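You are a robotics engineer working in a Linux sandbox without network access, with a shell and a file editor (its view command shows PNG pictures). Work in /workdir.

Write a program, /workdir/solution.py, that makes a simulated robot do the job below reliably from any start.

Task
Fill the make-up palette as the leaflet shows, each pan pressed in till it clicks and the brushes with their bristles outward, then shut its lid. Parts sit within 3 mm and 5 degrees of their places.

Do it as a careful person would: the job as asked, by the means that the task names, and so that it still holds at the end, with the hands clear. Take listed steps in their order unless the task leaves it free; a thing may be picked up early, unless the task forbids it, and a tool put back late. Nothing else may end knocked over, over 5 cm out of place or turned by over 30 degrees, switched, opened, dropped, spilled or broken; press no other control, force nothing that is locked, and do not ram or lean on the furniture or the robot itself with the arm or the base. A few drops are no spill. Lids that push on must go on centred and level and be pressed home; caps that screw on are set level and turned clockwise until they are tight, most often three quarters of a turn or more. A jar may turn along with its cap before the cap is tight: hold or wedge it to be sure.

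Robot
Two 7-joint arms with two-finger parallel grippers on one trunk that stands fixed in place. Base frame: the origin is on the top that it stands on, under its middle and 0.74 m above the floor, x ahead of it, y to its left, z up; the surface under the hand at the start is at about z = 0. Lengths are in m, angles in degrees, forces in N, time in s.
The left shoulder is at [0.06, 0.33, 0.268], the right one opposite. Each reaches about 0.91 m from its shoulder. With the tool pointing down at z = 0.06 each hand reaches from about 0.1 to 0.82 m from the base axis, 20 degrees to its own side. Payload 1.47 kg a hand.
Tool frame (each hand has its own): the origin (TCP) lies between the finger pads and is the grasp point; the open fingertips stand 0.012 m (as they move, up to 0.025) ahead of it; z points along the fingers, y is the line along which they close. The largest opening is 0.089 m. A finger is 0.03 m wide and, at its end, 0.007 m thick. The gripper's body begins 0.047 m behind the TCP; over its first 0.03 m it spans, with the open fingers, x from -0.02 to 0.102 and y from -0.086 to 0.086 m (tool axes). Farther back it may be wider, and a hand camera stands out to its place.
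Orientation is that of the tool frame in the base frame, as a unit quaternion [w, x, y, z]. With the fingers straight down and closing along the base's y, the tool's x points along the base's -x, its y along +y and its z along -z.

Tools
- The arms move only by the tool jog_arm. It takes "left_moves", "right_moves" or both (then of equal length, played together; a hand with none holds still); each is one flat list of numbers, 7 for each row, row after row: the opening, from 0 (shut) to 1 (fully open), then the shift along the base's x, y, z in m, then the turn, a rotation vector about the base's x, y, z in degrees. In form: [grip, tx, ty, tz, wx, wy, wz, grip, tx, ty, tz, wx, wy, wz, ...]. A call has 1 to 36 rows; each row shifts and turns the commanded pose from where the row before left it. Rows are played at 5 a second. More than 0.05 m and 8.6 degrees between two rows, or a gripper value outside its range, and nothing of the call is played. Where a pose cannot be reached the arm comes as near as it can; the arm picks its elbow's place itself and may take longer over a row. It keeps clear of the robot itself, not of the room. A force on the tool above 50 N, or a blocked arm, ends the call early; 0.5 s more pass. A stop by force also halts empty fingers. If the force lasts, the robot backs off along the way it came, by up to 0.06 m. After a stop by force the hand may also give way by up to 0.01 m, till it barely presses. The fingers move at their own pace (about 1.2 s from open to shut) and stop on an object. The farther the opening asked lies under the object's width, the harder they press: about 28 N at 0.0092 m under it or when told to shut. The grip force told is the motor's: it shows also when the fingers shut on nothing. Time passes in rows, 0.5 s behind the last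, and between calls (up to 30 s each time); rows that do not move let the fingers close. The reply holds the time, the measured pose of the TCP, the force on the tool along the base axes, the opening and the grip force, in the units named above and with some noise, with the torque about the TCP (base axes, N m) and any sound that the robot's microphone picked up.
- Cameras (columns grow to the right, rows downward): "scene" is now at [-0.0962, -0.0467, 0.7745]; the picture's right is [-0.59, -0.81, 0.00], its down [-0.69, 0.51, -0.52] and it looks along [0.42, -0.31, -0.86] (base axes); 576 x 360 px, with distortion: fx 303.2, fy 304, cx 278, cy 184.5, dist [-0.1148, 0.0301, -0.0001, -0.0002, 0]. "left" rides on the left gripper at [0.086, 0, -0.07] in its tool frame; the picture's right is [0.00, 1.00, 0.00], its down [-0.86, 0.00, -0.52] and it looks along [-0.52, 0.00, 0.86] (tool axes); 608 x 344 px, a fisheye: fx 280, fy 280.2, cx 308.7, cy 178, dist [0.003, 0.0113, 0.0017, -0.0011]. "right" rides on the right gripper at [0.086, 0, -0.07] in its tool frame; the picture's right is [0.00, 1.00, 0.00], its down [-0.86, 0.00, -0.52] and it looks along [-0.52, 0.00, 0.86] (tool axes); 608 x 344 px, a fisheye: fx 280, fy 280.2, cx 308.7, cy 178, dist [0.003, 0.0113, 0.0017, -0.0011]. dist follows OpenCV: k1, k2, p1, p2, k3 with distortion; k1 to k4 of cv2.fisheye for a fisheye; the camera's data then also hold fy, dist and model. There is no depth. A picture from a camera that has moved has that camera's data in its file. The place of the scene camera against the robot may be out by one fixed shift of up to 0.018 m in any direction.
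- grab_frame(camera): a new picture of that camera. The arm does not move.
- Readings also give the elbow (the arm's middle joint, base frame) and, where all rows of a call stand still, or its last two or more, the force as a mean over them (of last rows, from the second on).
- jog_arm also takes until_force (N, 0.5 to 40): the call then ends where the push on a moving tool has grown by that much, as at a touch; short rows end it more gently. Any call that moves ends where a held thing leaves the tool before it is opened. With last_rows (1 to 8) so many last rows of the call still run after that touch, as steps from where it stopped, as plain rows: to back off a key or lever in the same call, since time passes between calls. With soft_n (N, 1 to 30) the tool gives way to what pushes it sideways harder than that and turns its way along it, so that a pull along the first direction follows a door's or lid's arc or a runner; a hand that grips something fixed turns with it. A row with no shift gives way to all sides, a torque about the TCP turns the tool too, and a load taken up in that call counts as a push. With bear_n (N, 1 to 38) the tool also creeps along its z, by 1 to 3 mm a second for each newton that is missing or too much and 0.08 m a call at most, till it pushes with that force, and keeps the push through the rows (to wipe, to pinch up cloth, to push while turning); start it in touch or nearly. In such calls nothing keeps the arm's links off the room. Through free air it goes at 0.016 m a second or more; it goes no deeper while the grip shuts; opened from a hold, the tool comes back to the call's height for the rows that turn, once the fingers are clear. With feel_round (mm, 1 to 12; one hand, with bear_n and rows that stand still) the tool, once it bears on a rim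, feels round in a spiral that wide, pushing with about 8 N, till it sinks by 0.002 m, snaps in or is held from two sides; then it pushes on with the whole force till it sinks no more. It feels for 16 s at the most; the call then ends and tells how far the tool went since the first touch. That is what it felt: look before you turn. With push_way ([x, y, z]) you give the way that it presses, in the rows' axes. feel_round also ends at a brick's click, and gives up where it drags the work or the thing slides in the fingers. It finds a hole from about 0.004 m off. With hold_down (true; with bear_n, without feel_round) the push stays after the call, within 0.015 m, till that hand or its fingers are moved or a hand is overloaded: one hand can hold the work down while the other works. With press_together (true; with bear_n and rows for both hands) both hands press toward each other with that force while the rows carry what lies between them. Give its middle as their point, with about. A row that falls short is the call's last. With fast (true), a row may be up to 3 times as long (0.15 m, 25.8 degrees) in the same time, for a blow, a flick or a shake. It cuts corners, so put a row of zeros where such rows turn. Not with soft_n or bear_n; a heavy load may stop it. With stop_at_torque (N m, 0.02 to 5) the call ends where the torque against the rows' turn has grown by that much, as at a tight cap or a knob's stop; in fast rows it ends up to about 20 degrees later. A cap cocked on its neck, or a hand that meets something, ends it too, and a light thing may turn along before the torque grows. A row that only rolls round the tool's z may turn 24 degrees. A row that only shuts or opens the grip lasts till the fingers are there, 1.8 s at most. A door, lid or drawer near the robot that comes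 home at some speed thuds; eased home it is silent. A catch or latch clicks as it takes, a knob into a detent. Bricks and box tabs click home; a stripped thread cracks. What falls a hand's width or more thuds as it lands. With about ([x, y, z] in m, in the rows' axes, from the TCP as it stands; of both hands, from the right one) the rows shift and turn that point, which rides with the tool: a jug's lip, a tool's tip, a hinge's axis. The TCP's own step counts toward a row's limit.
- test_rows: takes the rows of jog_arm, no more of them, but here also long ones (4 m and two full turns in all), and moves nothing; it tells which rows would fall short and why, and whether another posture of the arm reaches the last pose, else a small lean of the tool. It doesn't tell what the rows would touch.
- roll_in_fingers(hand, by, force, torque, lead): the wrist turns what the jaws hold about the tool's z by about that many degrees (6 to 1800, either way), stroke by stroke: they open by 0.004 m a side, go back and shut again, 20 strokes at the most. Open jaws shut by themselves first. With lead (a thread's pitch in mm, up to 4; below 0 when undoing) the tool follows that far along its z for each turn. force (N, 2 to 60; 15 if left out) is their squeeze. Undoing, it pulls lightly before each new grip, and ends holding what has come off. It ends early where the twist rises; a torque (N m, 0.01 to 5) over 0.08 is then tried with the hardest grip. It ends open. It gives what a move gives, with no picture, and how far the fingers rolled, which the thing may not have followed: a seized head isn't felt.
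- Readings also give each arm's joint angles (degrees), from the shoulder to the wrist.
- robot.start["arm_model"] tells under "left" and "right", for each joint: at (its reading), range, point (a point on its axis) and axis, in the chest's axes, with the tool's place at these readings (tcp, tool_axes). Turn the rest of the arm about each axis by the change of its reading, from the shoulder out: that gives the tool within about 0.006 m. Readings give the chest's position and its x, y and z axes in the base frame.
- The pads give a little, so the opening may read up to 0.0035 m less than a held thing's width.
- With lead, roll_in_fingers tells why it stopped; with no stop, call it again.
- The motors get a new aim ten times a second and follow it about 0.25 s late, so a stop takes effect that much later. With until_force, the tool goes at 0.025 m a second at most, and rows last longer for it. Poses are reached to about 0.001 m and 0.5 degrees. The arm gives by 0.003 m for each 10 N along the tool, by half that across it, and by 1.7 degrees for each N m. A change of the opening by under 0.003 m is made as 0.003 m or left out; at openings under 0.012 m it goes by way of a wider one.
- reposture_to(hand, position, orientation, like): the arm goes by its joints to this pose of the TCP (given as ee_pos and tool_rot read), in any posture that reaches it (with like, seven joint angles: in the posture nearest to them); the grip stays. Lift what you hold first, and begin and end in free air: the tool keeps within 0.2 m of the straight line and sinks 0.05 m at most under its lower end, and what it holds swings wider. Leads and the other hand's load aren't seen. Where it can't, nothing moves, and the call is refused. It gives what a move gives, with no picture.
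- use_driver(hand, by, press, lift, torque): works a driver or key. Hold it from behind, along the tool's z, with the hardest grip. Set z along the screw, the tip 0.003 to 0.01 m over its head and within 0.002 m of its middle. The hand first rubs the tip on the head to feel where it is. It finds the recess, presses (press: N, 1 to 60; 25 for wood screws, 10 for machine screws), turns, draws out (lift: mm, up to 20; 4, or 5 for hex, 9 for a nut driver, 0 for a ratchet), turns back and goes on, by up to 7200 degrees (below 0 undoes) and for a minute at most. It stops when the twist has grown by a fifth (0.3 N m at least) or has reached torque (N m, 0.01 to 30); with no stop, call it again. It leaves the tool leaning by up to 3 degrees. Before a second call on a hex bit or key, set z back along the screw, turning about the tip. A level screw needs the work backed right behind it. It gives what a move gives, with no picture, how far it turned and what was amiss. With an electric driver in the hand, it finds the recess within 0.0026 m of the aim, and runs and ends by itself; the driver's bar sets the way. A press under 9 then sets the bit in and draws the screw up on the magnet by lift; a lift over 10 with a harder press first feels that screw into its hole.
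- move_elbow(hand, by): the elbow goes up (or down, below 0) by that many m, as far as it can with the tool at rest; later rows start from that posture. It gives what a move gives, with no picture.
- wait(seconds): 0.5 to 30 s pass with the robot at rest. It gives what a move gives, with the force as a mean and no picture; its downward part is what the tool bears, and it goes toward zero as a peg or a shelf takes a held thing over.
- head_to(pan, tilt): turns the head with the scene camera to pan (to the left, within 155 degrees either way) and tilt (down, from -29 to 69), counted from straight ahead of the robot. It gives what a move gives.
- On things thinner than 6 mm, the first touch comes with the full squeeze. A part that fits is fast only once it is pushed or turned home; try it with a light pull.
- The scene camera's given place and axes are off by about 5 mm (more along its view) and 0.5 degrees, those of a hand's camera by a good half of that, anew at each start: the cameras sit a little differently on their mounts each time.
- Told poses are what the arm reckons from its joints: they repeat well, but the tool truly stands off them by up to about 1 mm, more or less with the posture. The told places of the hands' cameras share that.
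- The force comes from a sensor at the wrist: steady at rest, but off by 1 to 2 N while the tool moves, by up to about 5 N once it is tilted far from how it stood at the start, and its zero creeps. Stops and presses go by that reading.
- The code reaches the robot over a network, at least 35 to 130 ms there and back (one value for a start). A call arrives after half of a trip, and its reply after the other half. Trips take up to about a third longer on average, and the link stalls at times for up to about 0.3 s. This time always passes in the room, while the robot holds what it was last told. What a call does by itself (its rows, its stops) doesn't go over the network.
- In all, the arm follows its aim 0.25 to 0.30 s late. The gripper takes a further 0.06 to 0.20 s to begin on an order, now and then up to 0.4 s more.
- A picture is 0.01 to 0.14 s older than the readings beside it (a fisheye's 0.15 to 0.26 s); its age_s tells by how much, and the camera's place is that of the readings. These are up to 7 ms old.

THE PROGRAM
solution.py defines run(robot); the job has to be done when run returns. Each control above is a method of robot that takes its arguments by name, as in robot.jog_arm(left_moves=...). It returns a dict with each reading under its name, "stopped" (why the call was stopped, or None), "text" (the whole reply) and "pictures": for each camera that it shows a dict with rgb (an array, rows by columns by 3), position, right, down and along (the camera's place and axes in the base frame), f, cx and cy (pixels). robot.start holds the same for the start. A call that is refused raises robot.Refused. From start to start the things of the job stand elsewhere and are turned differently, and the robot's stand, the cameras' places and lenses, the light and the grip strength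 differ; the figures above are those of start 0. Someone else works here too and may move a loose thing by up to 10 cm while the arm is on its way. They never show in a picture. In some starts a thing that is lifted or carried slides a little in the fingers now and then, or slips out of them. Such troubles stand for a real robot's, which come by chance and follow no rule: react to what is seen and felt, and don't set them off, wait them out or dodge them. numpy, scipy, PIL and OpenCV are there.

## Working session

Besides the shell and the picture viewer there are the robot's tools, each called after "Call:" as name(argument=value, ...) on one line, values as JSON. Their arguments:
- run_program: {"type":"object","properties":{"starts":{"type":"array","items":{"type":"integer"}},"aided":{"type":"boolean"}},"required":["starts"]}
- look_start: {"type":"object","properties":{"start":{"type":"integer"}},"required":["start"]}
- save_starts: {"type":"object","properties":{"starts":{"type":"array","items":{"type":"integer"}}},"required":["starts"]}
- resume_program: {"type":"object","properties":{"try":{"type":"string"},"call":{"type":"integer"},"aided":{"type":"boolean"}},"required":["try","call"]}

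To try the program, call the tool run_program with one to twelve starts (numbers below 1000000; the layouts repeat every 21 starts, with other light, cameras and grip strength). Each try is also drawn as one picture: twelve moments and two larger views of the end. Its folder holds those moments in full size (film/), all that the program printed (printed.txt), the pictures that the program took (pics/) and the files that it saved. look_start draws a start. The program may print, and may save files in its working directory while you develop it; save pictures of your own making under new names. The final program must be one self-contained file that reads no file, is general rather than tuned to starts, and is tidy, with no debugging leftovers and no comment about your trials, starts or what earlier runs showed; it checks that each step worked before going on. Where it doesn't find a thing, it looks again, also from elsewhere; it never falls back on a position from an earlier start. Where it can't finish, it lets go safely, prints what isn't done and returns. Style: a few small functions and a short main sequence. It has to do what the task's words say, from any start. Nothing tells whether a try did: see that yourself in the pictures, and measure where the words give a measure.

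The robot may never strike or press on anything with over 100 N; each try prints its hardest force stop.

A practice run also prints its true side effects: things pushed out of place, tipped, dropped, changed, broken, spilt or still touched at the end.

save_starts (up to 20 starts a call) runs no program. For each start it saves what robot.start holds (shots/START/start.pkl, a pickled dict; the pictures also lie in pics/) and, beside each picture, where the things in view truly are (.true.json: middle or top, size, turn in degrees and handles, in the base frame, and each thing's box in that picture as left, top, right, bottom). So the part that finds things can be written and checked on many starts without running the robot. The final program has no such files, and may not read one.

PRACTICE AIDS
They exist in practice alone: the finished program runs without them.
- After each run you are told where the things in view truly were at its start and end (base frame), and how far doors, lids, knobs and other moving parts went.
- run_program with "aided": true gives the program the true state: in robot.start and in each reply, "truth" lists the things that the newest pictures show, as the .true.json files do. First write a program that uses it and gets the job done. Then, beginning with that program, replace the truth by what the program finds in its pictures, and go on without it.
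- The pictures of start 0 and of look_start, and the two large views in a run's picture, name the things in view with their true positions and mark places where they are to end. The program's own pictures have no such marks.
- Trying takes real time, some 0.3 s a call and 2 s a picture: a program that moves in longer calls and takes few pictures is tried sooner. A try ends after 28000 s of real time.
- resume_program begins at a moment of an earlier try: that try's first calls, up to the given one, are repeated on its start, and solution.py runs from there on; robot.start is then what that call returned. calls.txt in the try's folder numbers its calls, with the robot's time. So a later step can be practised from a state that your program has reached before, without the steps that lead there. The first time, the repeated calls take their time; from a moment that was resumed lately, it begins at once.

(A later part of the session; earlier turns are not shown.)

```bash
cd /workdir && cat src/f_find.py src/f_parts.py
```

```text
# ---------------------------------------------------------------- finding the palette

MOUNT_DOUBT = np.array([.002, .002, .004, .005, .005, .005])
BLOOM = -.15
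PRIOR = 1
FINE, COARSE = (.003, .003, .0015), (.012, .008, .005, .003, .0015)


def rectangle(half, spacing):
    """Points along a rectangle's sides and the outward direction at each."""
    points, outward = [], []
    for way, side in itertools.product((0, 1), (-1, 1)):
        length = half[1 - way] - spacing
        for along in np.linspace(-length, length, int(2 * length / spacing) + 1):
            outward.append(side * (X, Y)[way])
            points.append(outward[-1] * half[way] + along * (Y, X)[way])
    return np.array(points), np.array(outward)


def seek_edges(view, points, ways, reach, clear):
    """The first clear edge in the picture, going each way across each point: pixels, normals and contrast."""
    pixels = view.project(points)
    normals = unit(view.project(points + 1e-3 * np.cross(Z, ways)) - pixels) @ [[0, 1], [-1, 0]]
    spans = ((view.project(points + reach * ways) - pixels) * normals).sum(1, keepdims=True) + 1
    steps = np.arange(-1, 1.001, .25 / np.ceil(spans.max() + 1)) * np.ceil(spans.max() + 1)
    profile = pixels_at(view.rgb, pixels[:, None] + steps[:, None] * normals[:, None])
    change = np.linalg.norm(profile[:, 8:] - profile[:, :-8], axis=2) / view.level
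    peaks = change * (change == ndimage.maximum_filter1d(change, 7)) * (abs(steps[4:-4]) < spans - .25)
    first = (peaks >= clear * peaks.max(1, keepdims=True)).argmax(1)
    contrast = peaks[np.arange(len(first)), first]
    weight = np.maximum(change - .75 * contrast[:, None], 1e-9) * (abs(np.arange(change.shape[1]) - first[:, None]) < 5)
    pixels = pixels + (weight @ steps[4:-4] / weight.sum(1))[:, None] * normals
    return pixels, normals, contrast * view.covers(pixels, 4)


def soften(errors, scale):
    """Errors for a fit in which the far-off ones count little."""
    return scale * np.arcsinh(errors / scale)


def palette_edges(view, palette, fitted, reach):
    """Points in sight on the deck's outline and the fitted parts, in the palette's frame, and the edges seen there."""
    points, outward = rectangle(PALETTE_SIZE / 2, .003)
    points[:, 2] = PALETTE_SIZE[2]
    to_camera = (view.position - palette.foot) @ rot_z(palette.yaw) - points
    screens = [sphere for name in fitted for sphere in place_of(name, palette).spheres()]
    side_hidden = (to_camera * outward).sum(1) < .1 * to_camera[:, 2]
    lines = [(points, outward, side_hidden & ~view.hides(palette.at(points), screens), np.full(len(points), .3))]
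    for name in fitted:
        place = place_of(name, replace(palette, foot=np.zeros(3), yaw=0))
        points, outward = face_outline(place.shape)
        points = place.at(points)
        lines.append((points, outward @ rot_z(place.yaw).T, ~view.hides(palette.at(points)), np.full(len(points), .5)))
    points, outward, seen, clear = (np.concatenate(column) for column in zip(*lines))
    to_camera = (view.position - palette.foot) @ rot_z(palette.yaw) - points
    seen &= view.covers(view.project(palette.at(points)), 6) & (abs((to_camera * outward).sum(1)) < to_camera[:, 2])
    edges = seek_edges(view, palette.at(points), outward @ rot_z(palette.yaw).T, reach, clear[:, None] if reach < .004 else 1)
    return [values[seen] for values in (points, outward, *edges)]


def fit_palette(views, palette, fitted=(), reaches=FINE, calibrate=False):
    """The palette's pose that suits its edges in the views, and the share of them that agree, in the worse direction.

    With calibrate, the views, all of one camera, get that camera's true mount. Without, the height is left a
    little free, which takes up what is amiss in the camera's."""
    def moved(values):
        foot = np.r_[palette.foot[:2] + values[:2], 0 if calibrate else values[3]]
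        return replace(palette, foot=foot, yaw=palette.yaw + values[2])

    def errors(values):
        for view in views * calibrate:
            view.mount = values[3:]
        return np.concatenate([((view.project(moved(values).at(points)) - pixels) * normals).sum(1) - BLOOM
                               for view, (points, _, pixels, normals, _) in zip(views, edges)])

    values = np.r_[0, 0, 0, views[0].mount if calibrate else 0]
    doubt = np.r_[reaches[0] * PRIOR * np.array([1, 1, 12]), MOUNT_DOUBT if calibrate else .001]
    for reach in reaches:
        edges = [palette_edges(view, moved(values), fitted, reach) for view in views]
        found = np.concatenate([edge[4] for edge in edges]) > FAINT
        values = least_squares(lambda v: np.r_[soften(errors(v), 150 * reach) * found, v / doubt], values, x_scale=.01).x
    tolerance = .4 + .0005 * views[0].picture['f'] / np.linalg.norm(views[0].position - palette.foot)
    agree, ways = found & (abs(errors(values)) < tolerance), abs(np.concatenate([edge[1] for edge in edges])[:, :2])
    return moved(values), ((agree @ ways + 4) / (ways.sum(0) + 4)).min()


def spot_palette(views, wall):
    """The palette roughly: a dark rectangle of its size in the wood; its hinge may be on either side."""
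    step = .004
    table = grid(np.array([-.05, wall, PALETTE_SIZE[2] / 2]), step, (170, 300, 1))[:, :, 0]
    wood = np.any([view.sample(view.wood, table) for view in views], 0)
    dark = np.any([view.sample(view.tone, table)[..., 0] < -.5 for view in views], 0) & ~wood
    patch, found = grid(np.array([-.16, -.16, 0]), step, (81, 81, 1))[:, :, 0], []
    for yaw in np.radians(np.arange(0, 180, 3)):
        beyond = np.concatenate([side * (patch @ rot_z(yaw))[..., :2] - PALETTE_SIZE[:2] / 2 for side in (-1, 1)], 2)
        strips = [(beyond.argmax(2) == side) & (abs(beyond.max(2) - .009) < .005) for side in range(4)]
        inside = mean_over(beyond.max(2) < 0)
        score = cv2.filter2D(np.float32(~wood), -1, inside) ** 6 * np.minimum(2 * cv2.filter2D(np.float32(dark), -1, inside), 1) ** 3
        score *= np.prod([cv2.filter2D(np.float32(wood), -1, mean_over(strip)) for strip in strips], 0)
        found.append((score.max(), yaw, table.reshape(-1, 3)[score.argmax()]))
    score, yaw, middle = max(found, key=lambda best: best[0])
    if score < .15:
        raise Failed('the palette is not in view')
    return Thing('palette', 'palette', middle * (1, 1, 0), yaw)


def mean_over(mask):
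    return np.float32(mask / mask.sum())


def hinge_signs(views, palette):
    """How well the golden knuckles show where the hinge should be, and the wood paler behind the lid."""
    hinge, axes = lid_frame(palette, LID_OPEN)
    knuckles = palette.at(HINGE + np.outer([-.08, -.07, -.06, .06, .07, .08], X))
    plate = hinge + grid(np.array([-.1, -.12, LID_DEPTH]), .01, (21, 11, 1))[:, :, 0] @ axes.T
    behind = [view.sample(view.tone, plate)[view.sample(view.wood, plate) > 0, 1] for view in views]
    return np.mean([view.sample(view.tone, knuckles)[:, 1] for view in views]) - 2 * np.concatenate([[0], *behind]).mean()


# ---------------------------------------------------------------- finding the parts

FAINT = .04
GREY = np.array([0, -.33, -.01])
TONES = {'champagne': (.34, -.15, -.02), 'gilt': (-.07, .49, -.18), 'copper': (-.24, .49, .27),
         'cocoa': (-.69, -.02, .19), 'plum': (-.5, -.65, .65), 'petal': (.12, -.23, .44),
         'frost': (.47, -.34, -.02), 'slate': (-.3, -.37, -.01), 'moss': (-.33, .13, -.58),
         'lagoon': (-.32, -.77, -.91), 'navy': (-.62, -.94, .08), 'poppy': (-.54, .09, .94),
         'pink brush': (.13, -.22, .27), 'white brush': (.4, -.27, -.01)}
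# The face of one colour on top of each shape: its size, its middle along the part, and how much of its box it fills.
FACES = {'square': ((.0285, .0285), 0, 1), 'round': ((.0405, .0405), 0, .785),
         'brush': ((.0675, .0097), -.0163, 1), 'upended': ((.03, .0115), 0, 1)}
SYMMETRY = {'square': np.pi / 2, 'round': 1e-9, 'brush': 2 * np.pi, 'upended': np.pi}
UNLIKE = 20
CIRCLE = rot_z(np.linspace(0, 2 * np.pi, 36)) @ X


def colour_misfit(name, tone):
    """How ill a tone suits a part, allowing for the clear lid, which greys what lies behind it."""
    colour, clear = np.array(TONES[name]) - GREY, np.linspace(.35, 1.1, 16)[:, None]
    doubt = np.array([.1, .04, .025]) + .1 * abs(colour)
    return ((((tone - GREY - clear * colour) / doubt) ** 2).sum(1) + (3 * (1 - clear[:, 0])) ** 2).min()


def tin_misfit(tone):
    """How ill a tone suits bare tin, which is grey and as light as what it mirrors."""
    return 2.2 + (min(tone[0] + .25, 0) / .1) ** 2 + (((tone - GREY)[1:] / (.07, .045)) ** 2).sum()


def patches(view, corner, step, size, shapes):
    """Patches of even colour, at the corner's height, like a face of these shapes: shape, misfit, middle and turn."""
    tone, found = view.sample(view.tone, grid(corner, step, (*size, 1))[:, :, 0]), []
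    finder = cv2.MSER_create(5, int(2.5e-4 / step ** 2), int(1.7e-3 / step ** 2), .6, 0)
    for channel, gain in enumerate((100, 130, 130)):
        for region in finder.detectRegions(np.uint8(np.clip(128 + gain * tone[..., channel], 0, 255)))[0]:
            _, sides, angle = cv2.minAreaRect(np.ascontiguousarray(region[:, ::-1]))
            extent = (np.sort(sides)[::-1] + .5) * step
            for shape in shapes:
                face, _, fill = FACES[shape]
                misfit = (((extent - face) / (.002 + .04 * np.array(face))) ** 2).sum()
                misfit += ((len(region) * step ** 2 / extent.prod() - fill) / .1) ** 2
                if misfit < 12:
                    yaw = np.radians(angle + 90 * (sides[1] > sides[0]))
                    found.append((shape, misfit, corner + step * np.r_[region.mean(0)[::-1], 0], yaw))
    return sorted(found, key=lambda patch: patch[1])


def face_tone(view, shape, middle, yaw):
    """A face's tone, its lightness taken against the wood round it, and the share of wood there."""
    face = np.r_[FACES[shape][0], 0]
    inside, ring = (middle + (CIRCLE * size) @ rot_z(yaw).T for size in (face / 4, face * .7 + (.012, .012, 0)))
    wood = view.sample(view.wood, ring) > 0
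    shade = np.median(view.sample(view.tone, ring)[wood, 0]) if wood.mean() > .2 else 0
    return np.median(view.sample(view.tone, inside), 0) - shade * X, wood.mean()


def face_outline(shape):
    """Points round a part's top face, in its frame, and the outward direction at each."""
    face, offset, _ = FACES[shape]
    if shape == 'round':
        outward = rot_z(np.linspace(0, 2 * np.pi, 48, endpoint=False)) @ X
        points = outward * face[0] / 2
    else:
        points, outward = rectangle(np.array(face) / 2, .002)
    return points + (offset, 0, SIZES[shape][2]), outward


def fit_face(view, part):
    """The part moved so that its top face suits the view, and the share of that outline that shows."""
    points, outward = face_outline(part.shape)
    scale = view.picture['f'] / np.linalg.norm(view.position - part.foot)

    def moved(values):
        return replace(part, foot=part.foot + (*values[:2], 0), yaw=part.yaw + values[2])

    def misfit(values):
        errors = ((view.project(moved(values).at(points)) - pixels) * normals).sum(1) + values[3] * 100
        return np.r_[soften(errors, .5) * (contrast > FAINT), values[2:] / (1, .003)]

    values = np.zeros(4)
    for reach in (.003, .0015):
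        guess = moved(values)
        pixels, normals, contrast = seek_edges(view, guess.at(points), outward @ rot_z(guess.yaw).T, reach, .5)
        values = least_squares(misfit, values, x_scale=.01).x
    return moved(values), ((abs(misfit(values)[:-2]) < soften(.6 + .0003 * scale, .5)) & (contrast > FAINT)).mean()


def bristles(view, middle, yaw):
    """How golden the line beyond a brush handle's end is, and how much it stands out from both its sides."""
    lines = middle + grid(np.array([.037, -.011, -.003]), np.array([.002, .011, 0]), (13, 3, 1))[:, :, 0] @ rot_z(yaw).T
    left, line, right = view.sample(view.tone, lines).swapaxes(0, 1)
    signs = np.minimum(abs(line - left).sum(1), abs(line - right).sum(1))
    signs[:6] += 2 * (line[:6, 1] - line[:6, 2])
    return (signs * ~view.hides(lines[:, 1])).mean()


def facing(view, shape, middle, yaw, trust=0):
    """A face's turn; a brush's is reversed where its other end looks more like the bristles."""
    return yaw + np.pi * (shape == 'brush' and bristles(view, middle, yaw + np.pi) > bristles(view, middle, yaw) + trust)


def part_under(name, shape, middle, yaw):
    """The part on the table whose face has that middle."""
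    return Thing(name, shape, middle * (1, 1, 0) - FACES[shape][1] * rot_z(yaw) @ X, yaw)


def spot_parts(view, world):
    """What a view may show on the bare table: (worth, part) for each patch and each part that it resembles."""
    spots, taken = [], []
    for shape, _, middle, yaw in patches(view, np.array([-.1, world.wall, .011]), .00125, (580, 920), list(FACES)[:3]):
        if any(np.linalg.norm(middle - other) < .015 for other in taken):
            continue
        tone, wood = face_tone(view, shape, middle, yaw)
        misfits = {name: colour_misfit(name, tone) for name in LEAFLET if LEAFLET[name][0] == shape}
        if wood < .45 or min(misfits.values()) > UNLIKE or not view.covers(view.project(middle), 20):
            continue
        part, share = fit_face(view, part_under('', shape, middle, facing(view, shape, middle, yaw)))
        if share > .55 and box_distance(part.foot, world.palette.box()) > 0:
            taken.append(middle)
            nearness = min(view.position[2] / np.linalg.norm(view.position - part.foot) ** 2, 4)
            spots += [(nearness * share ** 2 * np.exp(-misfit / 6), replace(part, name=name))
                      for name, misfit in misfits.items() if misfit < UNLIKE]
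    return spots


def name_parts(spots):
    """Each part that the spots show, where the views agree best."""
    found = {}
    votes = [(sum(w for w, other in spots if other.name == part.name and np.linalg.norm(other.foot - part.foot) < .02)
              + worth, part) for worth, part in spots]
    for vote, part in sorted(votes, key=lambda pair: -pair[0]):
        free = all(np.linalg.norm(part.foot - other.foot) > .018 for other in found.values())
        if vote > .5 and part.name not in found and free:
            found[part.name] = part
    return found


def spot_near(view, expected):
    """A part as a close view shows it about where it is expected, or None."""
    name, shape, top = expected.name, expected.shape, face_middle(expected)
    guesses = [(middle, expected.yaw + wrap(yaw - expected.yaw, min(SYMMETRY[shape], np.pi)))
               for _, _, middle, yaw in patches(view, top - (.08, .08, 0), .001, (160, 160), [shape])
               if np.linalg.norm(middle - top) < .025][:3]
    fits = [fit_face(view, part_under(name, shape, middle, facing(view, shape, middle, yaw, .15)))
            for middle, yaw in (*guesses, (top, expected.yaw))]
    part, share = max(fits, key=lambda fit: fit[1])
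    if share < .55 or colour_misfit(name, face_tone(view, shape, face_middle(part), part.yaw)[0]) > UNLIKE:
        return None
    return replace(part, yaw=expected.yaw + wrap(part.yaw - expected.yaw, SYMMETRY[shape]))


def face_middle(part):
    return part.at((FACES[part.shape][1], 0, part.size[2]))


@dataclass
class Sightline:
    """From a camera to a patch: its shape and turn, and how ill it suits a part's face and its bare tin."""
    origin: np.ndarray
    way: np.ndarray
    shape: str
    yaw: float
    misfits: np.ndarray

    def off(self, point):
        return np.cross(self.way, point - self.origin)


def sightlines(view, name, near):
    """The lines to the patches near a point that look like a part, whichever side of it is up."""
    own, lines = LEAFLET[name][0], []
    for shape, misfit, middle, yaw in patches(view, np.r_[near[:2] - .2, .02], .001, (400, 400),
                                              [own, 'upended'][:1 + (own == 'square')]):
        tone = face_tone(view, shape, middle, yaw)[0]
        colour = colour_misfit(name, tone) if shape == own else np.inf, np.inf if own == 'brush' else tin_misfit(tone)
        if min(colour) < UNLIKE and all(np.linalg.norm(line.off(middle)) > .005 for line in lines if line.shape == shape):
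            lines.append(Sightline(view.position, unit(middle - view.position), shape, facing(view, shape, middle, yaw),
                                   misfit + np.minimum(colour, 2 * UNLIKE)))
    return lines


def meeting(lines):
    """The point nearest to some sightlines."""
    across = [np.eye(3) - np.outer(line.way, line.way) for line in lines]
    return np.linalg.solve(sum(across), sum(plane @ line.origin for plane, line in zip(across, lines)))


def locate(world, name, lines):
    """The part where the best sightlines meet, at whatever height and with whichever side up; or None."""
    found, known = [], [face_middle(part) for part in world.parts.values()]
    for a, b in itertools.combinations(lines, 2):
        if a.shape != b.shape or np.linalg.norm(np.cross(a.way, b.way)) < .25:
            continue
        top, period = meeting([a, b]), SYMMETRY[a.shape]
        if np.linalg.norm(a.off(top)) > .002 or abs(wrap(b.yaw - a.yaw, period)) >= .3:
            continue
        agreeing = [line for line in lines if line.shape == a.shape and np.linalg.norm(line.off(top)) < .003
                    and abs(wrap(line.yaw - a.yaw, period)) < .3]
        top, misfits = meeting(agreeing), sum(line.misfits for line in agreeing)
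        part = part_under(name, a.shape, top, a.yaw + wrap(b.yaw - a.yaw, period) / 2)
        height, on_palette = top[2] - part.size[2], box_distance(part.foot, world.palette.box()) < 0
        if (SEAT * on_palette - .004 < height < .035 and world.around(top[None] + .05 * Z)[0] > 0
                and all(np.linalg.norm(top - other) > .008 for other in known)):
            stray = on_palette or height > .004 or box_distance(part.foot, world.under_lid()) < 0
            part = replace(part, foot=part.foot + max(height, 0) * stray * Z, stray=stray, flipped=misfits.argmin() == 1)
            found.append((misfits.min() - UNLIKE * len(agreeing), part))
    cost, part = min(found, key=lambda pair: pair[0], default=(0, None))
    return part if cost < -UNLIKE else None
```

```bash
cd /workdir && cat src/g_plan.py
```

```text
# ---------------------------------------------------------------- choosing how to take hold

PLACING_LEANS = np.radians([0, 15, -15, 30, 45])
FETCHING_LEANS = np.radians([0, 15, -15, 30, -30, 45, 55, 65])
GRIP_HEIGHT = .0055
PLAY = .008
HALF_TURNS, QUARTER_TURNS, ANY_TURNS = (np.radians(np.arange(0, 360, step)) for step in (180, 90, 15))
SQUARE_TURNS = {'square': QUARTER_TURNS, 'round': ANY_TURNS[::2], 'brush': HALF_TURNS, 'upended': HALF_TURNS}


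@dataclass
class Grip:
    """How a hand gets at a part: the tool's turn against it, its lean, and the posture that it starts from."""
    part: Thing
    hand: str
    turn: float
    lean: float
    cost: float
    posture: np.ndarray


@dataclass
class Plan:
    """The grips where a part lies and where it goes, and the TCP's poses from above the one to above the other."""
    take: Grip
    put: Grip
    carry: list

    @property
    def hand(self):
        return self.take.hand


def span(part, turn):
    """The part's width between fingers that are turned so against it."""
    return part.size[1] if part.shape == 'round' else abs(part.size[:2] * (np.sin(turn), np.cos(turn))).sum()


def grip_pose(part, turn, lean):
    """The TCP's pose where the pads hold the top of the part, their patch of contact over its middle."""
    R, side, slope = tool_axes(part.yaw + turn, lean), -1 if lean < 0 else 1, np.tan(abs(lean)) + 1e-6
    offset = min((part.size[2] - GRIP_HEIGHT) * (1 / slope - slope) / 3, PAD_HALF)
    corner = part.foot + GRIP_HEIGHT * Z + side * offset * rot_z(part.yaw + turn) @ X
    return corner - R @ (-side * PAD_HALF, 0, fingertip(span(part, turn))), R


def press_pose(part, turn, lean):
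    """The TCP's pose where the shut fingertips bear on the middle of the part."""
    R = tool_axes(part.yaw + turn, lean)
    return part.at(part.size[2] * Z) - R @ (-np.sign(lean) * PAD_HALF, 0, fingertip(0)), R


def approach(pose):
    """From where the camera has a look, along the fingers and then straight down to the pose."""
    p, R = pose
    return [(p + .015 * Z - back * R[:, 2], R) for back in (.06, .04, .02, 0)] + [pose]


def touched(*parts):
    """What the fingers may come close to when they hold a part."""
    return [part.name for part in parts] + ['palette'] * any(part.foot[2] > .004 for part in parts)


def grips(world, part, hand, lean, turns):
    """The ways in which a hand gets at a part, the best first."""
    found = []
    for turn in turns:
        gripper = hand_spheres(span(part, turn) + PLAY)
        way = world.reach(hand, approach(grip_pose(part, turn, lean)), gripper, touched(part))
        if way:
            found.append(Grip(part, hand, turn, lean, way[0] + 1.5 * abs(lean), way[1]))
    return sorted(found, key=lambda grip: grip.cost)


def carries(take, put):
    """Ways that keep a part level from above one grip to above another: round the arm's base, ever higher or wider."""
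    (p0, R0), (p1, R1) = (approach(grip_pose(grip.part, grip.turn, grip.lean))[0] for grip in (take, put))
    base = BASE[take.hand]
    a, b = complex(*(p0 - base)[:2]), complex(*(p1 - base)[:2])
    expected = np.angle(b / a) - (put.posture[6] - take.posture[6])
    turn = expected + wrap(Rotation.from_matrix(R1 @ R0.T).as_rotvec()[2] - expected)
    for lift, bulge in ((0, 0), (.06, 0), (.03, .08), (.12, .03), (.06, -.08), (.2, .08)):
        shares = np.linspace(0, 1, int(max((1.3 * abs(b - a) + 2 * abs(bulge)) / .03, abs(turn) / .13)) + 2)
        track = a * (b / a) ** shares
        track += bulge * np.sin(np.pi * shares) * track / abs(track)
        across = [(base + (point.real, point.imag, max(p0[2], p1[2]) + lift), rot_z(share * turn) @ R0)
                  for point, share in zip(track, shares)]
        ups = np.arange(0, lift, .03)
        yield [*((p0 + up * Z, R0) for up in ups), *across, *((p1 + up * Z, R1) for up in ups[::-1])]


def plan_transfer(world, takes, puts):
    """The plan that joins the best suited of these grips by a clear carry, or None."""
    pairs = [(take, put) for take in takes for put in puts if take.part.shape != 'brush' or take.turn == put.turn]
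    pairs.sort(key=lambda pair: pair[0].cost + pair[1].cost + .2 * abs(pair[0].posture - pair[1].posture) @ JOINT_WEIGHT)
    for take, put in pairs[:4]:
        down, into = (approach(grip_pose(grip.part, grip.turn, grip.lean)) for grip in (take, put))
        gripper, skip = hand_spheres(span(take.part, take.turn) + PLAY), touched(take.part, put.part)
        load = np.vstack([gripper, take.part.spheres(*down[-1])]) + (0, 0, 0, .003)
        for carry in carries(take, put):
            if world.hand_fits(carry[1:-1] or carry, load, [take.part.name]) and (
                    way := world.reach(take.hand, down, gripper, skip, [*carry, *into])):
                return Plan(replace(take, cost=way[0] + 1.5 * abs(take.lean), posture=way[1]), put, carry)
    return None


def plan_fitting(world, part):
    """The best plan that takes a part straight to its place, or None."""
    place, plans, turns = place_of(part.name, world.palette), [], SQUARE_TURNS[part.shape]
    for lean, hand in itertools.product(PLACING_LEANS, HANDS[::-1]):
        takes = grips(world, part, hand, lean, turns)
        if takes and (plan := plan_transfer(world, takes, grips(world, place, hand, lean, turns))):
            plans.append(plan)
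        if any(plan.take.cost < 1.8 + 1.5 * abs(lean) for plan in plans):
            break
    return min((plan for plan in plans if plan.take.cost < 5), key=lambda plan: plan.take.cost, default=None)


def plan_pressing(world, name):
    """The first good grip with which a hand gets at a part's place, else the best; or None."""
    place, found = place_of(name, world.palette), []
    for lean, hand in itertools.product(PLACING_LEANS, HANDS):
        found += grips(world, place, hand, lean, SQUARE_TURNS[place.shape])
        if any(grip.cost < 2 for grip in found):
            break
    return min(found, key=lambda grip: grip.cost, default=None)


def plan_fetching(world, part):
    """Grips of any kind that get a part from where it lies, the best first."""
    found = []
    for turns in (SQUARE_TURNS[part.shape], ANY_TURNS)[:1 + (part.shape != 'brush')]:
        for lean in FETCHING_LEANS:
            found += [grip for hand in HANDS for grip in grips(world, part, hand, lean, turns)[:2]]
            if any(grip.cost < 2.5 for grip in found):
                return sorted(found, key=lambda grip: grip.cost)
    return sorted(found, key=lambda grip: grip.cost)


def free_spots(world, name):
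    """Places on the table with room round them, the roomiest near the palette first."""
    spots = grid(np.array([.14, world.wall + .12, 0]), .02, (20, 45, 1)).reshape(-1, 3)
    hinge, axes = lid_frame(world.palette, LID_OPEN)
    under_lid = world.palette.at((0, .13, 0)), rot_z(world.palette.yaw), np.array([.13, .07, .1])
    room = [box_distance(spots, box) for box in (*world.boxes([name, 'lid']), under_lid)]
    room += [np.linalg.norm(spots - foot, axis=1) - .14 for foot in (*BASE.values(), np.zeros(3))]
    room = np.minimum(np.min(room, 0), world.around(spots + .005 * Z) - .015)
    worth = np.where(room > .045, np.minimum(room, .08) - .1 * np.linalg.norm(spots - world.palette.foot, axis=1), -1)
    while worth.max() > -1:
        best = spots[worth.argmax()]
        yield best, room[worth.argmax()]
        worth[np.linalg.norm(spots - best, axis=1) < .07] = -1


def plan_setting_down(world, take):
    """The plan that takes a part to a free spot from where it goes on to its place, or at least to one; or None."""
    options, part = [], take.part
    for spot, room in itertools.islice(free_spots(world, part.name), 12):
        if room < part.size[0] / 2 + .015 or np.linalg.norm(spot - part.foot) < .04:
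            continue
        turned = (Thing(part.name, part.shape, spot, part.yaw + turn) for turn in ANY_TURNS[::3])
        puts = [put for there in turned for put in grips(world, there, take.hand, take.lean, [take.turn])]
        if plan := plan_transfer(world, [take], puts):
            onward = plan_fitting(world.with_lid(LID_OPEN), plan.put.part)
            options.append((plan.take.cost + (onward.take.cost if onward else 10), plan))
            if min(cost for cost, _ in options) < take.cost + 1.5 + .7 * len(options):
                break
    return min(options, key=lambda option: option[0])[1] if options else None


def pinch_pose(palette, angle, side, slant, flip):
    """The TCP's pose where a corner of the pads holds a side wall of the lid, coming from its inside."""
    hinge, axes = lid_frame(palette, angle)
    R = axes @ np.array([[0, -1, 0], [np.sin(slant), 0, np.cos(slant)], [-np.cos(slant), 0, np.sin(slant)]])
    corner = hinge + axes @ (side * .121, .025 - LID_LENGTH, .007)
    return corner - R @ (-PAD_HALF, 0, fingertip(.003)), R @ rot_z(flip)


def pinch_poses(palette, start, end, *how):
    """Up to the lid's side wall, along with it from one angle to the other, and off it."""
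    arc = [pinch_pose(palette, angle, *how) for angle in np.linspace(start, end, int(abs(end - start) / .1) + 2)]
    before, after = ((p - .035 * R[:, 2], R) for p, R in (arc[0], arc[-1]))
    return [before, *arc, after]


def push_poses(palette, start, along, yaw, lean):
    """The shut fingertips from behind the raised lid along its arc until it nearly lies on the palette."""
    R, tips = tool_axes(palette.yaw + yaw, lean), []
    for angle in np.linspace(start + .3, .15, 16):
        hinge, axes = lid_frame(palette, angle)
        tips.append(hinge + axes @ (along, .025 - LID_LENGTH, LID_DEPTH))
    return [(tip - fingertip(0) * R[:, 2], R) for tip in (tips[0] + .04 * Z, *tips)]


def best_way(world, options, opening, skip):
    """The cheapest of (extra cost, poses, key) for either hand: hand, first posture and key; or None."""
    ways = [(extra + way[0], hand, way[1], key) for extra, poses, key in options for hand in HANDS
            if (way := world.reach(hand, poses, hand_spheres(opening), skip))]
    return min(ways, key=lambda way: way[0])[1:] if ways else None
```

```bash
cd /workdir && cat src/h_job.py
```

```text
# ---------------------------------------------------------------- looking about

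def aim(arms, hands, target, distance, yaws, leans):
    """The hand that gets there best and its view of a point from that far; None where no hand does."""
    for lean in np.radians(leans):
        ways = []
        for hand, yaw in itertools.product(hands, yaws):
            R = tool_axes(yaw, lean)
            p = target - R @ (CAMERA_AT + distance * np.array([-.35, 0, .94]))
            way = arms.world.reach(hand, [(p, R)], hand_spheres(arms.width(hand)) + (0, 0, 0, .02))
            ways += [(*way, hand)] if way and way[0] < 5 else []
        if ways:
            _, posture, hand = min(ways, key=lambda way: way[0])
            try:
                arms.go(hand, posture)
                return hand, arms.look(hand)
            except Failed as problem:
                print(problem)
    return None


def look_around(arms, hands, target, distance):
    """Hands and their views of a point from four sides of the palette, one after the other."""
    for turn, farther in zip(QUARTER_TURNS[[1, 3, 0, 2]], (0, 0, .04, .04)):
        yaws = arms.world.palette.yaw + turn + np.radians([0, 25, -25])
        if seen := aim(arms, hands, target * (1, 1, 0), distance + farther, yaws, (0, 15, 30)):
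            yield seen


def lookouts(world):
    """Points of the table to look down on, from the wall leftward."""
    return [np.array([x, world.wall + y, 0]) for x, y in
            ((.1, .17), (.42, .17), (.27, .42), (.08, .52), (.44, .6), (.1, .8), (.3, .95))]


def look_from_head(arms, directions):
    views = []
    for pan, tilt in directions:
        arms.note(arms.robot.head_to(pan=pan, tilt=tilt))
        views.append(arms.look('scene'))
    arms.world.wall, arms.world.far_wall = .025 - find_wall(views, -Y, 2), find_wall(views, X, 2) - .035
    return views


def clear_the_view(arms):
    """Raise and park both arms, and learn from the head camera where they must not go."""
    world = arms.world
    look_from_head(arms, ((0, 69), (-50, 62)))
    world.set_heights(np.where(np.indices(GRID_SHAPE[:2])[0] * GRID_STEP + GRID_CORNER[0] < .32, .12, .27))
    for hand in HANDS:
        arms.travel(hand, world.posture[hand] + np.radians([0, 0, 0, 18, 0, 18, 0]))
        arms.park(hand)
    views = look_from_head(arms, ((35, 62), (-45, 62), (0, 69)))
    world.set_heights(np.maximum(find_heights(views), .12))
    return views


def survey(arms):
    """Find the wall, the surroundings, the palette and the parts, and calibrate the hands' cameras on the palette."""
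    world, overall = arms.world, clear_the_view(arms)
    seen = [aim(arms, [HANDS[index < 3]], point, .42, ANY_TURNS[::3], (15, 0, 30))
            or aim(arms, HANDS, point, .45, ANY_TURNS[::3], (30, 45)) for index, point in enumerate(lookouts(world))]
    views = [view for _, view in filter(None, seen)]
    world.wall = -find_wall(views, -Y, 2)
    world.palette = spot_palette(views, world.wall)
    world.set_heights(np.maximum(find_heights(overall + views), .1))
    fits = []
    for hand in HANDS:
        seen += look_around(arms, [hand], world.palette.foot, .25)
        own = [view for camera, view in filter(None, seen) if camera == hand]
        if own:
            fits.append(fit_palette(own, world.palette, (), COARSE, calibrate=True))
            arms.mount[hand] = own[0].mount
    views = [view for _, view in filter(None, seen)]
    palette = max(fits, key=lambda fit: fit[1])[0]
    world.palette = max(palette, replace(palette, yaw=palette.yaw + np.pi), key=lambda p: hinge_signs(views, p))
    world.wall = -find_wall(views, -Y, 3)
    world.parts = name_parts([spot for view in views for spot in loose_spots(world, view)], LEAFLET)
    world.set_heights(find_heights(overall + views))


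def loose_spots(world, view):
    return [(worth, part) for worth, part in spot_parts(view, world.wall)
            if box_distance(part.foot, world.palette.box()) > 0]


def note_parts(world, spots):
    """Note the loose parts that have turned up or moved; one that lies where it did keeps its name."""
    known = [part for part in world.parts.values() if part.name not in world.fitted]
    spots = [(worth, part) for worth, part in spots
             if all(other.name == part.name or np.linalg.norm(other.foot - part.foot) > .015 for other in known)]
    for name, part in name_parts(spots, LEAFLET.keys() - world.fitted).items():
        if name not in world.parts or np.linalg.norm(part.foot - world.parts[name].foot) > .015:
            world.parts[name] = part


def search(arms, name):
    """Look for a part from all sides of where it was last, on the table and on the palette, then ever farther off."""
    world, near, spots, lines = arms.world, arms.world.last_seen, [], []
    points = sorted(lookouts(world), key=lambda point: np.linalg.norm(point - near))
    farther = (aim(arms, HANDS, point, .38, ANY_TURNS[::3], leans) for leans in ((15, 0, 30), (40, 30)) for point in points)
    for _, view in itertools.chain(look_around(arms, HANDS, near, .27), filter(None, farther)):
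        spots += loose_spots(world, view)
        note_parts(world, spots)
        if name not in world.parts:
            track_palette(world, [view])
            lines += sightlines(view, name, near)
            if stray := spot_stray(world, name, lines):
                world.parts[name] = stray
        if name in world.parts:
            DEBUG('note found', name, world.parts[name].stray, world.parts[name].foot.round(3), ERR(world.parts[name]))
            return
    raise Failed(f'{name} is nowhere to be seen')


def track_palette(world, views):
    """Note where views show the palette, if that is about where it was; tells whether it is."""
    for reaches, needed, farthest in ((FINE, .45, .005), (COARSE[1:], .55, .015)):
        palette, share = fit_palette(views, world.palette, world.fitted, reaches)
        if share > needed and np.linalg.norm((palette.foot - world.palette.foot)[:2]) < farthest:
            world.move_palette(palette)
            return True
    return False


def check_palette(arms, hand):
    """Make sure that the palette is still about where it was, unless it has just been found."""
    world = arms.world
    if not track_palette(world, [arms.look(hand)]) and not world.palette_fresh:
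        world.palette_lost = True
        raise Failed('the palette is not where it was')


def refind_palette(arms):
    """Find the palette anew, wherever near its last place it may be."""
    world, views = arms.world, []
    for _, view in look_around(arms, HANDS, world.palette.foot, .3):
        views.append(view)
        if len(views) < 2:
            continue
        if not track_palette(world, views):
            rough = spot_palette(views, world.wall)
            rough.yaw = world.palette.yaw + wrap(rough.yaw - world.palette.yaw, np.pi)
            world.move_palette(fit_palette(views, rough, (), COARSE)[0])
        if track_palette(world, views):
            world.palette_lost, world.palette_fresh = False, True
            return
    raise Failed('the palette is not to be seen')


# ---------------------------------------------------------------- handling the parts

def sight(arms, hand, name):
    """Note where the hand's camera sees a part that should lie before it."""
    world, expected = arms.world, arms.world.parts[name]
    near = [(worth, part) for worth, part in spot_parts(arms.look(hand), world.wall)
            if part.name == name and worth > .2 and np.linalg.norm((part.foot - expected.foot)[:2]) < .025]
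    if not near:
        world.lose(name)
        raise Failed(f'{name} is not where it was')
    part = max(near, key=lambda spot: spot[0])[1]
    turned = {'square': wrap(part.yaw - expected.yaw, np.pi / 2), 'round': 0, 'brush': wrap(part.yaw - expected.yaw)}
    world.parts[name] = replace(part, yaw=expected.yaw + turned[part.shape])
    return world.parts[name]


def hover(arms, hand, pose, part):
    """Come down to just above a pose at a part, and note the way back."""
    poses = approach(pose)[:-1]
    arms.retreat[hand] = poses[::-1]
    arms.glide(hand, poses, touched(part))


def pick(arms, plan):
    """Take a part and carry it to above where it goes."""
    world, hand, take, planned = arms.world, plan.hand, plan.take, plan.take.part
    name, opening = planned.name, span(planned, take.turn) + PLAY
    arms.go(hand, take.posture, opening)
    part = planned if planned.stray else sight(arms, hand, name)
    if np.linalg.norm(part.foot - planned.foot) > .008 or abs(part.yaw - planned.yaw) > .15:
        raise Failed(f'{name} lies otherwise than was planned for')
    down, skip = approach(grip_pose(part, take.turn, take.lean)), touched(part, plan.put.part)
    arms.check_way(hand, [*down, *down[::-1], *plan.carry], skip)
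    arms.retreat[hand] = down[-2::-1]
    arms.glide(hand, down, skip, until_force=6)
    world.lose(name)
    if arms.pose(hand)[0][2] < down[-1][0][2] + .003:
        arms.jog(hand, opening=0)
    if not part.size[1] - .004 < arms.width(hand) < opening - .003:
        world.shunned.append(take.posture)
        arms.jog(hand, opening=opening)
        raise Failed(f'the fingers did not get hold of {name}')
    p, R = arms.pose(hand)
    arms.held = Held(part, plan, (part.foot - p) @ R * (1, 0, 1), part.spheres(p, R))
    arms.back_off(hand)
    arms.glide(hand, plan.carry, skip)


def held_pose(arms, there, grip):
    """The TCP's pose that brings the held part there."""
    R = tool_axes(there.yaw + grip.turn, grip.lean)
    return there.foot - R @ arms.held.foot, R


def let_go(arms):
    hand, arms.held = arms.held.plan.hand, None
    arms.jog(hand, opening=arms.width(hand) + PLAY)


def set_down(arms, there, grip):
    """Set the held part down below the hand, and see where it lies."""
    pose = held_pose(arms, there, grip)
    hover(arms, grip.hand, pose, there)
    arms.touch(grip.hand, pose, 4)
    let_go(arms)
    arms.world.parts[there.name] = there
    arms.back_off(grip.hand)
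    sight(arms, grip.hand, there.name)


def lower_in(arms, put):
    """Lower the held part into its well; where it lands on the rim, circle it under a light push till it sinks."""
    world, hand, name = arms.world, put.hand, put.part.name
    check_palette(arms, hand)
    hover(arms, hand, held_pose(arms, place_of(name, world.palette), put), put.part)
    check_palette(arms, hand)
    p, R = held_pose(arms, place_of(name, world.palette), put)
    height, world.palette_fresh = arms.touch(hand, (p, R), 4), False
    DEBUG('touch', name, round(height * 1e3, 1))
    if not -.003 < height < .01:
        world.palette_lost = True
        raise Failed(f'{name} does not meet its well')
    if height > .0022:
        lows = np.linspace(height - .002, max(height - .0045, 0), 13)
        arms.jog(hand, [*((p + .003 * way + low * Z, R) for way, low in zip(CIRCLE[::3], lows)), (p + lows[-1] * Z, R)])
        DEBUG('note rub %.1f' % ((arms.pose(hand)[0][2] - p[2]) * 1e3), arms.reading[hand + '_force'][2])
    let_go(arms)


def press_home(arms, put, sounds):
    """Shut the fingers over a part in its well and press it till it clicks; a brush only has to lie low."""
    world, hand, place = arms.world, put.hand, place_of(put.part.name, arms.world.palette)
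    world.parts[place.name] = replace(place, foot=place.foot + .003 * Z, stray=True)
    p, R = press_pose(place, put.turn, put.lean)
    arms.jog(hand, [(grip_pose(place, put.turn, put.lean)[0] + .018 * Z, R)])
    arms.jog(hand, opening=0)
    for force in (5,) if place.shape == 'brush' else (24, 34):
        height = arms.touch(hand, (p, R), force)
        DEBUG('press', place.name, round(height * 1e3, 1), arms.sounds - sounds)
        if arms.sounds > sounds or height > .003:
            break
    arms.back_off(hand, opening=.03)
    if arms.sounds == sounds and not -.003 < height < .0016:
        raise Failed(f'{place.name} does not go home')
    world.fitted.append(place.name)
    world.move_palette(world.palette)


def insert(arms, plan):
    sounds = arms.sounds
    pick(arms, plan)
    lower_in(arms, plan.put)
    press_home(arms, plan.put, sounds)


def press_stray(arms, name):
    """Press a pan home that has fallen into its own well."""
    put = plan_pressing(arms.world, name)
    if put:
        arms.go(put.hand, put.posture, span(put.part, put.turn) + PLAY)
        hover(arms, put.hand, grip_pose(put.part, put.turn, put.lean), put.part)
        press_home(arms, put, arms.sounds)


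def in_own_well(part, palette):
    offset = part.foot - place_of(part.name, palette).foot
    squarely = part.shape == 'round' or abs(wrap(part.yaw - palette.yaw, np.pi / 2)) < .1
    return part.shape != 'brush' and squarely and np.linalg.norm(offset[:2]) < .004 and offset[2] < .005


def move_aside(arms, name):
    """Take a part in whatever way there is, a stray also by its very top, and set it down where it is easy to take."""
    world, part = arms.world, arms.world.parts[name]
    for higher in (0, .003)[:1 + part.stray]:
        for take in plan_fetching(world, replace(part, foot=part.foot + higher * Z))[:4]:
            if plan := plan_setting_down(world, take):
                DEBUG('note aside', name, take.hand, round(np.degrees(take.lean)), round(plan.take.cost, 1), plan.put.part.foot.round(2))
                pick(arms, plan)
                return set_down(arms, plan.put.part, plan.put)
    world.lose(name)
    raise Failed(f'there is no way to take {name}')


def shift_palette(arms):
    """Draw the palette by its middle a little away from the arm's base that keeps the hands from a well."""
    world, palette = arms.world, arms.world.palette
    shift = .025 * unit(min((palette.foot - base for base in BASE.values()), key=np.linalg.norm))
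    poses = [press_pose(palette, turn, lean) for turn in QUARTER_TURNS for lean in PLACING_LEANS[:3]]
    way = best_way(world, [(0, [*approach((p, R)), (p + shift, R)], (p, R)) for p, R in poses], 0, ['palette'])
    world.palette_shifted = True
    if way:
        hand, posture, (p, R) = way
        arms.go(hand, posture, 0)
        hover(arms, hand, (p, R), palette)
        p = p + arms.touch(hand, (p, R), 3) * Z
        world.palette_lost, arms.retreat[hand] = True, [(p + shift + up * Z, R) for up in (.01, .07)]
        arms.jog(hand, [(p - .004 * Z, R), (p + shift - .004 * Z, R)], step=.003)
        world.move_palette(replace(palette, foot=palette.foot + shift))


def recover(arms):
    """After a mishap: come clear, put back what is still held, and find the palette if it has moved."""
    for hand in HANDS:
        arms.back_off(hand)
    if arms.held:
        plan = arms.held.plan
        arms.retrace(plan.hand, plan.carry[::-1])
        set_down(arms, arms.held.part, plan.take)
    if arms.world.palette_lost:
        refind_palette(arms)


# ---------------------------------------------------------------- the lid

def turn_lid(arms, end):
    """Pinch a side wall of the lid and turn it to an angle, in two goes if need be."""
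    world, start = arms.world, arms.world.lid
    refind_palette(arms)
    hows = itertools.product((-1, 1), np.radians([40, 28, 55]), HALF_TURNS)
    way = best_way(world, [(0, pinch_poses(world.palette, start, end, *how), how) for how in hows], .02, ['lid'])
    if way is None:
        if abs(end - start) < .6:
            raise Failed('no hand gets at the lid')
        turn_lid(arms, (start + end) / 2)
        return turn_lid(arms, end)
    hand, posture, how = way
    arms.go(hand, posture, .02)
    DEBUG('lid', hand, how, start, end)
    before, *arc, after = pinch_poses(world.palette, start, end, *how)
    arms.retreat[hand], world.palette_lost = [before], True
    if arms.glide(hand, [before, arc[0]], ['lid'], until_force=4)['stopped']:
        raise Failed('the fingers met the lid too early')
    arms.jog(hand, opening=0)
    held = arms.width(hand) > .001
    if held:
        reply = arms.jog(hand, arc[1:])
        held = not reply['stopped'] and arms.width(hand) > .001
        world.lid, arms.retreat[hand] = end, [after]
    DEBUG('lid held', held, arms.width(hand), arms.reading['stopped'], arms.reading[hand + '_force'])
    arms.jog(hand, opening=.02)
    if not held:
        raise Failed('the fingers lost the lid')
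    return recover(arms)


def shut_lid(arms):
    """Raise the lid upright, push it over and press it till it clicks."""
    world = arms.world
    if world.lid > 1.7:
        turn_lid(arms, np.pi / 2)
    hows = itertools.product((0, -.07, .07), QUARTER_TURNS, np.radians([0, 20, 40]))
    options = [(5 * abs(how[0]) + 1.5 * how[2], push_poses(world.palette, world.lid, *how), how) for how in hows]
    way = best_way(world, options, 0, ['lid', *world.fitted])
    if way is None:
        raise Failed('no hand gets behind the lid')
    hand, posture, how = way
    arms.go(hand, posture, 0)
    poses, sounds = push_poses(world.palette, world.lid, *how), arms.sounds
    p, R = poses[-1]
    reply = arms.glide(hand, poses, ['lid', *world.fitted])
    arms.retreat[hand] = [(p + .06 * Z, R)]
    DEBUG('push', hand, how, reply.get('heard'), reply['stopped'], reply[hand + '_force'])
    reply = arms.jog(hand, [(p - .03 * Z, R)], step=.003, until_force=15)
    DEBUG('shut', reply.get('heard'), reply[hand + '_force'], arms.pose(hand)[0] + fingertip(0) * R[:, 2])
    arms.back_off(hand, opening=.03)
    if arms.sounds == sounds:
        raise Failed('the lid did not click')
    world.lid = 0


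def make_way(arms, name):
    """Free a part that no hand gets at: fetch out all that the lid is in the way of, or move a neighbour."""
    world, needs = arms.world, {}
    loose = [part for part in world.parts.values() if part.name not in world.fitted]
    for part in loose:
        for angle in np.radians([140, 88, 70]):
            if plan_fetching(world.with_lid(angle), part):
                needs[part.name] = angle
                break
    DEBUG('needs', {n: round(np.degrees(a)) for n, a in needs.items() if a < LID_OPEN}, name in needs)
    if name not in needs:
        apart = {part.name: np.linalg.norm(part.foot - world.parts[name].foot) for part in loose if part.name in needs}
        nearest = min(apart, key=apart.get, default=None)
        name = nearest if nearest and apart[nearest] < .09 else name
    if needs.get(name, LID_OPEN) < world.lid:
        turn_lid(arms, min(needs.values()))
    for other in {name, *(other for other, angle in needs.items() if world.lid <= angle < LID_OPEN)}:
        move_aside(arms, other)


# ---------------------------------------------------------------- the job

def fit_step(arms, name):
    """Do the next thing that brings a part nearer to its place."""
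    world, lid_open = arms.world, arms.world.with_lid(LID_OPEN)
    if name not in world.parts:
        search(arms, name)
        return press_stray(arms, name) if in_own_well(world.parts[name], world.palette) else None
    part = world.parts[name]
    plan = None if part.stray else plan_fitting(lid_open, part)
    DEBUG('plan', name, plan and (plan.hand, round(np.degrees(plan.take.lean)), round(np.degrees(plan.put.turn)), round(plan.take.cost, 1)))
    if not plan and not plan_fetching(lid_open, replace(part, foot=part.foot + .003 * part.stray * Z)):
        return make_way(arms, name)
    if world.lid != LID_OPEN:
        return turn_lid(arms, LID_OPEN)
    if plan:
        return insert(arms, plan)
    put = plan_pressing(world, name)
    if (put is None or put.cost > 3.5) and not world.palette_shifted:
        return shift_palette(arms)
    return move_aside(arms, name)


def persist(arms, step, done, tries):
    """Repeat a step until something is done, and recover from each mishap; tells whether it is done."""
    arms.world.shunned = []
    for _ in range(tries):
        try:
            recover(arms)
            step()
        except Failed as problem:
            print(problem)
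        if done():
            return True
    return False


def run(robot):
    world = World()
    arms = Arms(robot, world)
    survey(arms)
    for name in LEAFLET:
        persist(arms, lambda: fit_step(arms, name), lambda: name in world.fitted, 14)
    if len(world.fitted) == len(LEAFLET):
        persist(arms, lambda: shut_lid(arms), lambda: world.lid == 0, 3)
    for hand in HANDS:
        arms.park(hand)
    print('Not done:', [name for name in LEAFLET if name not in world.fitted], world.lid)
```

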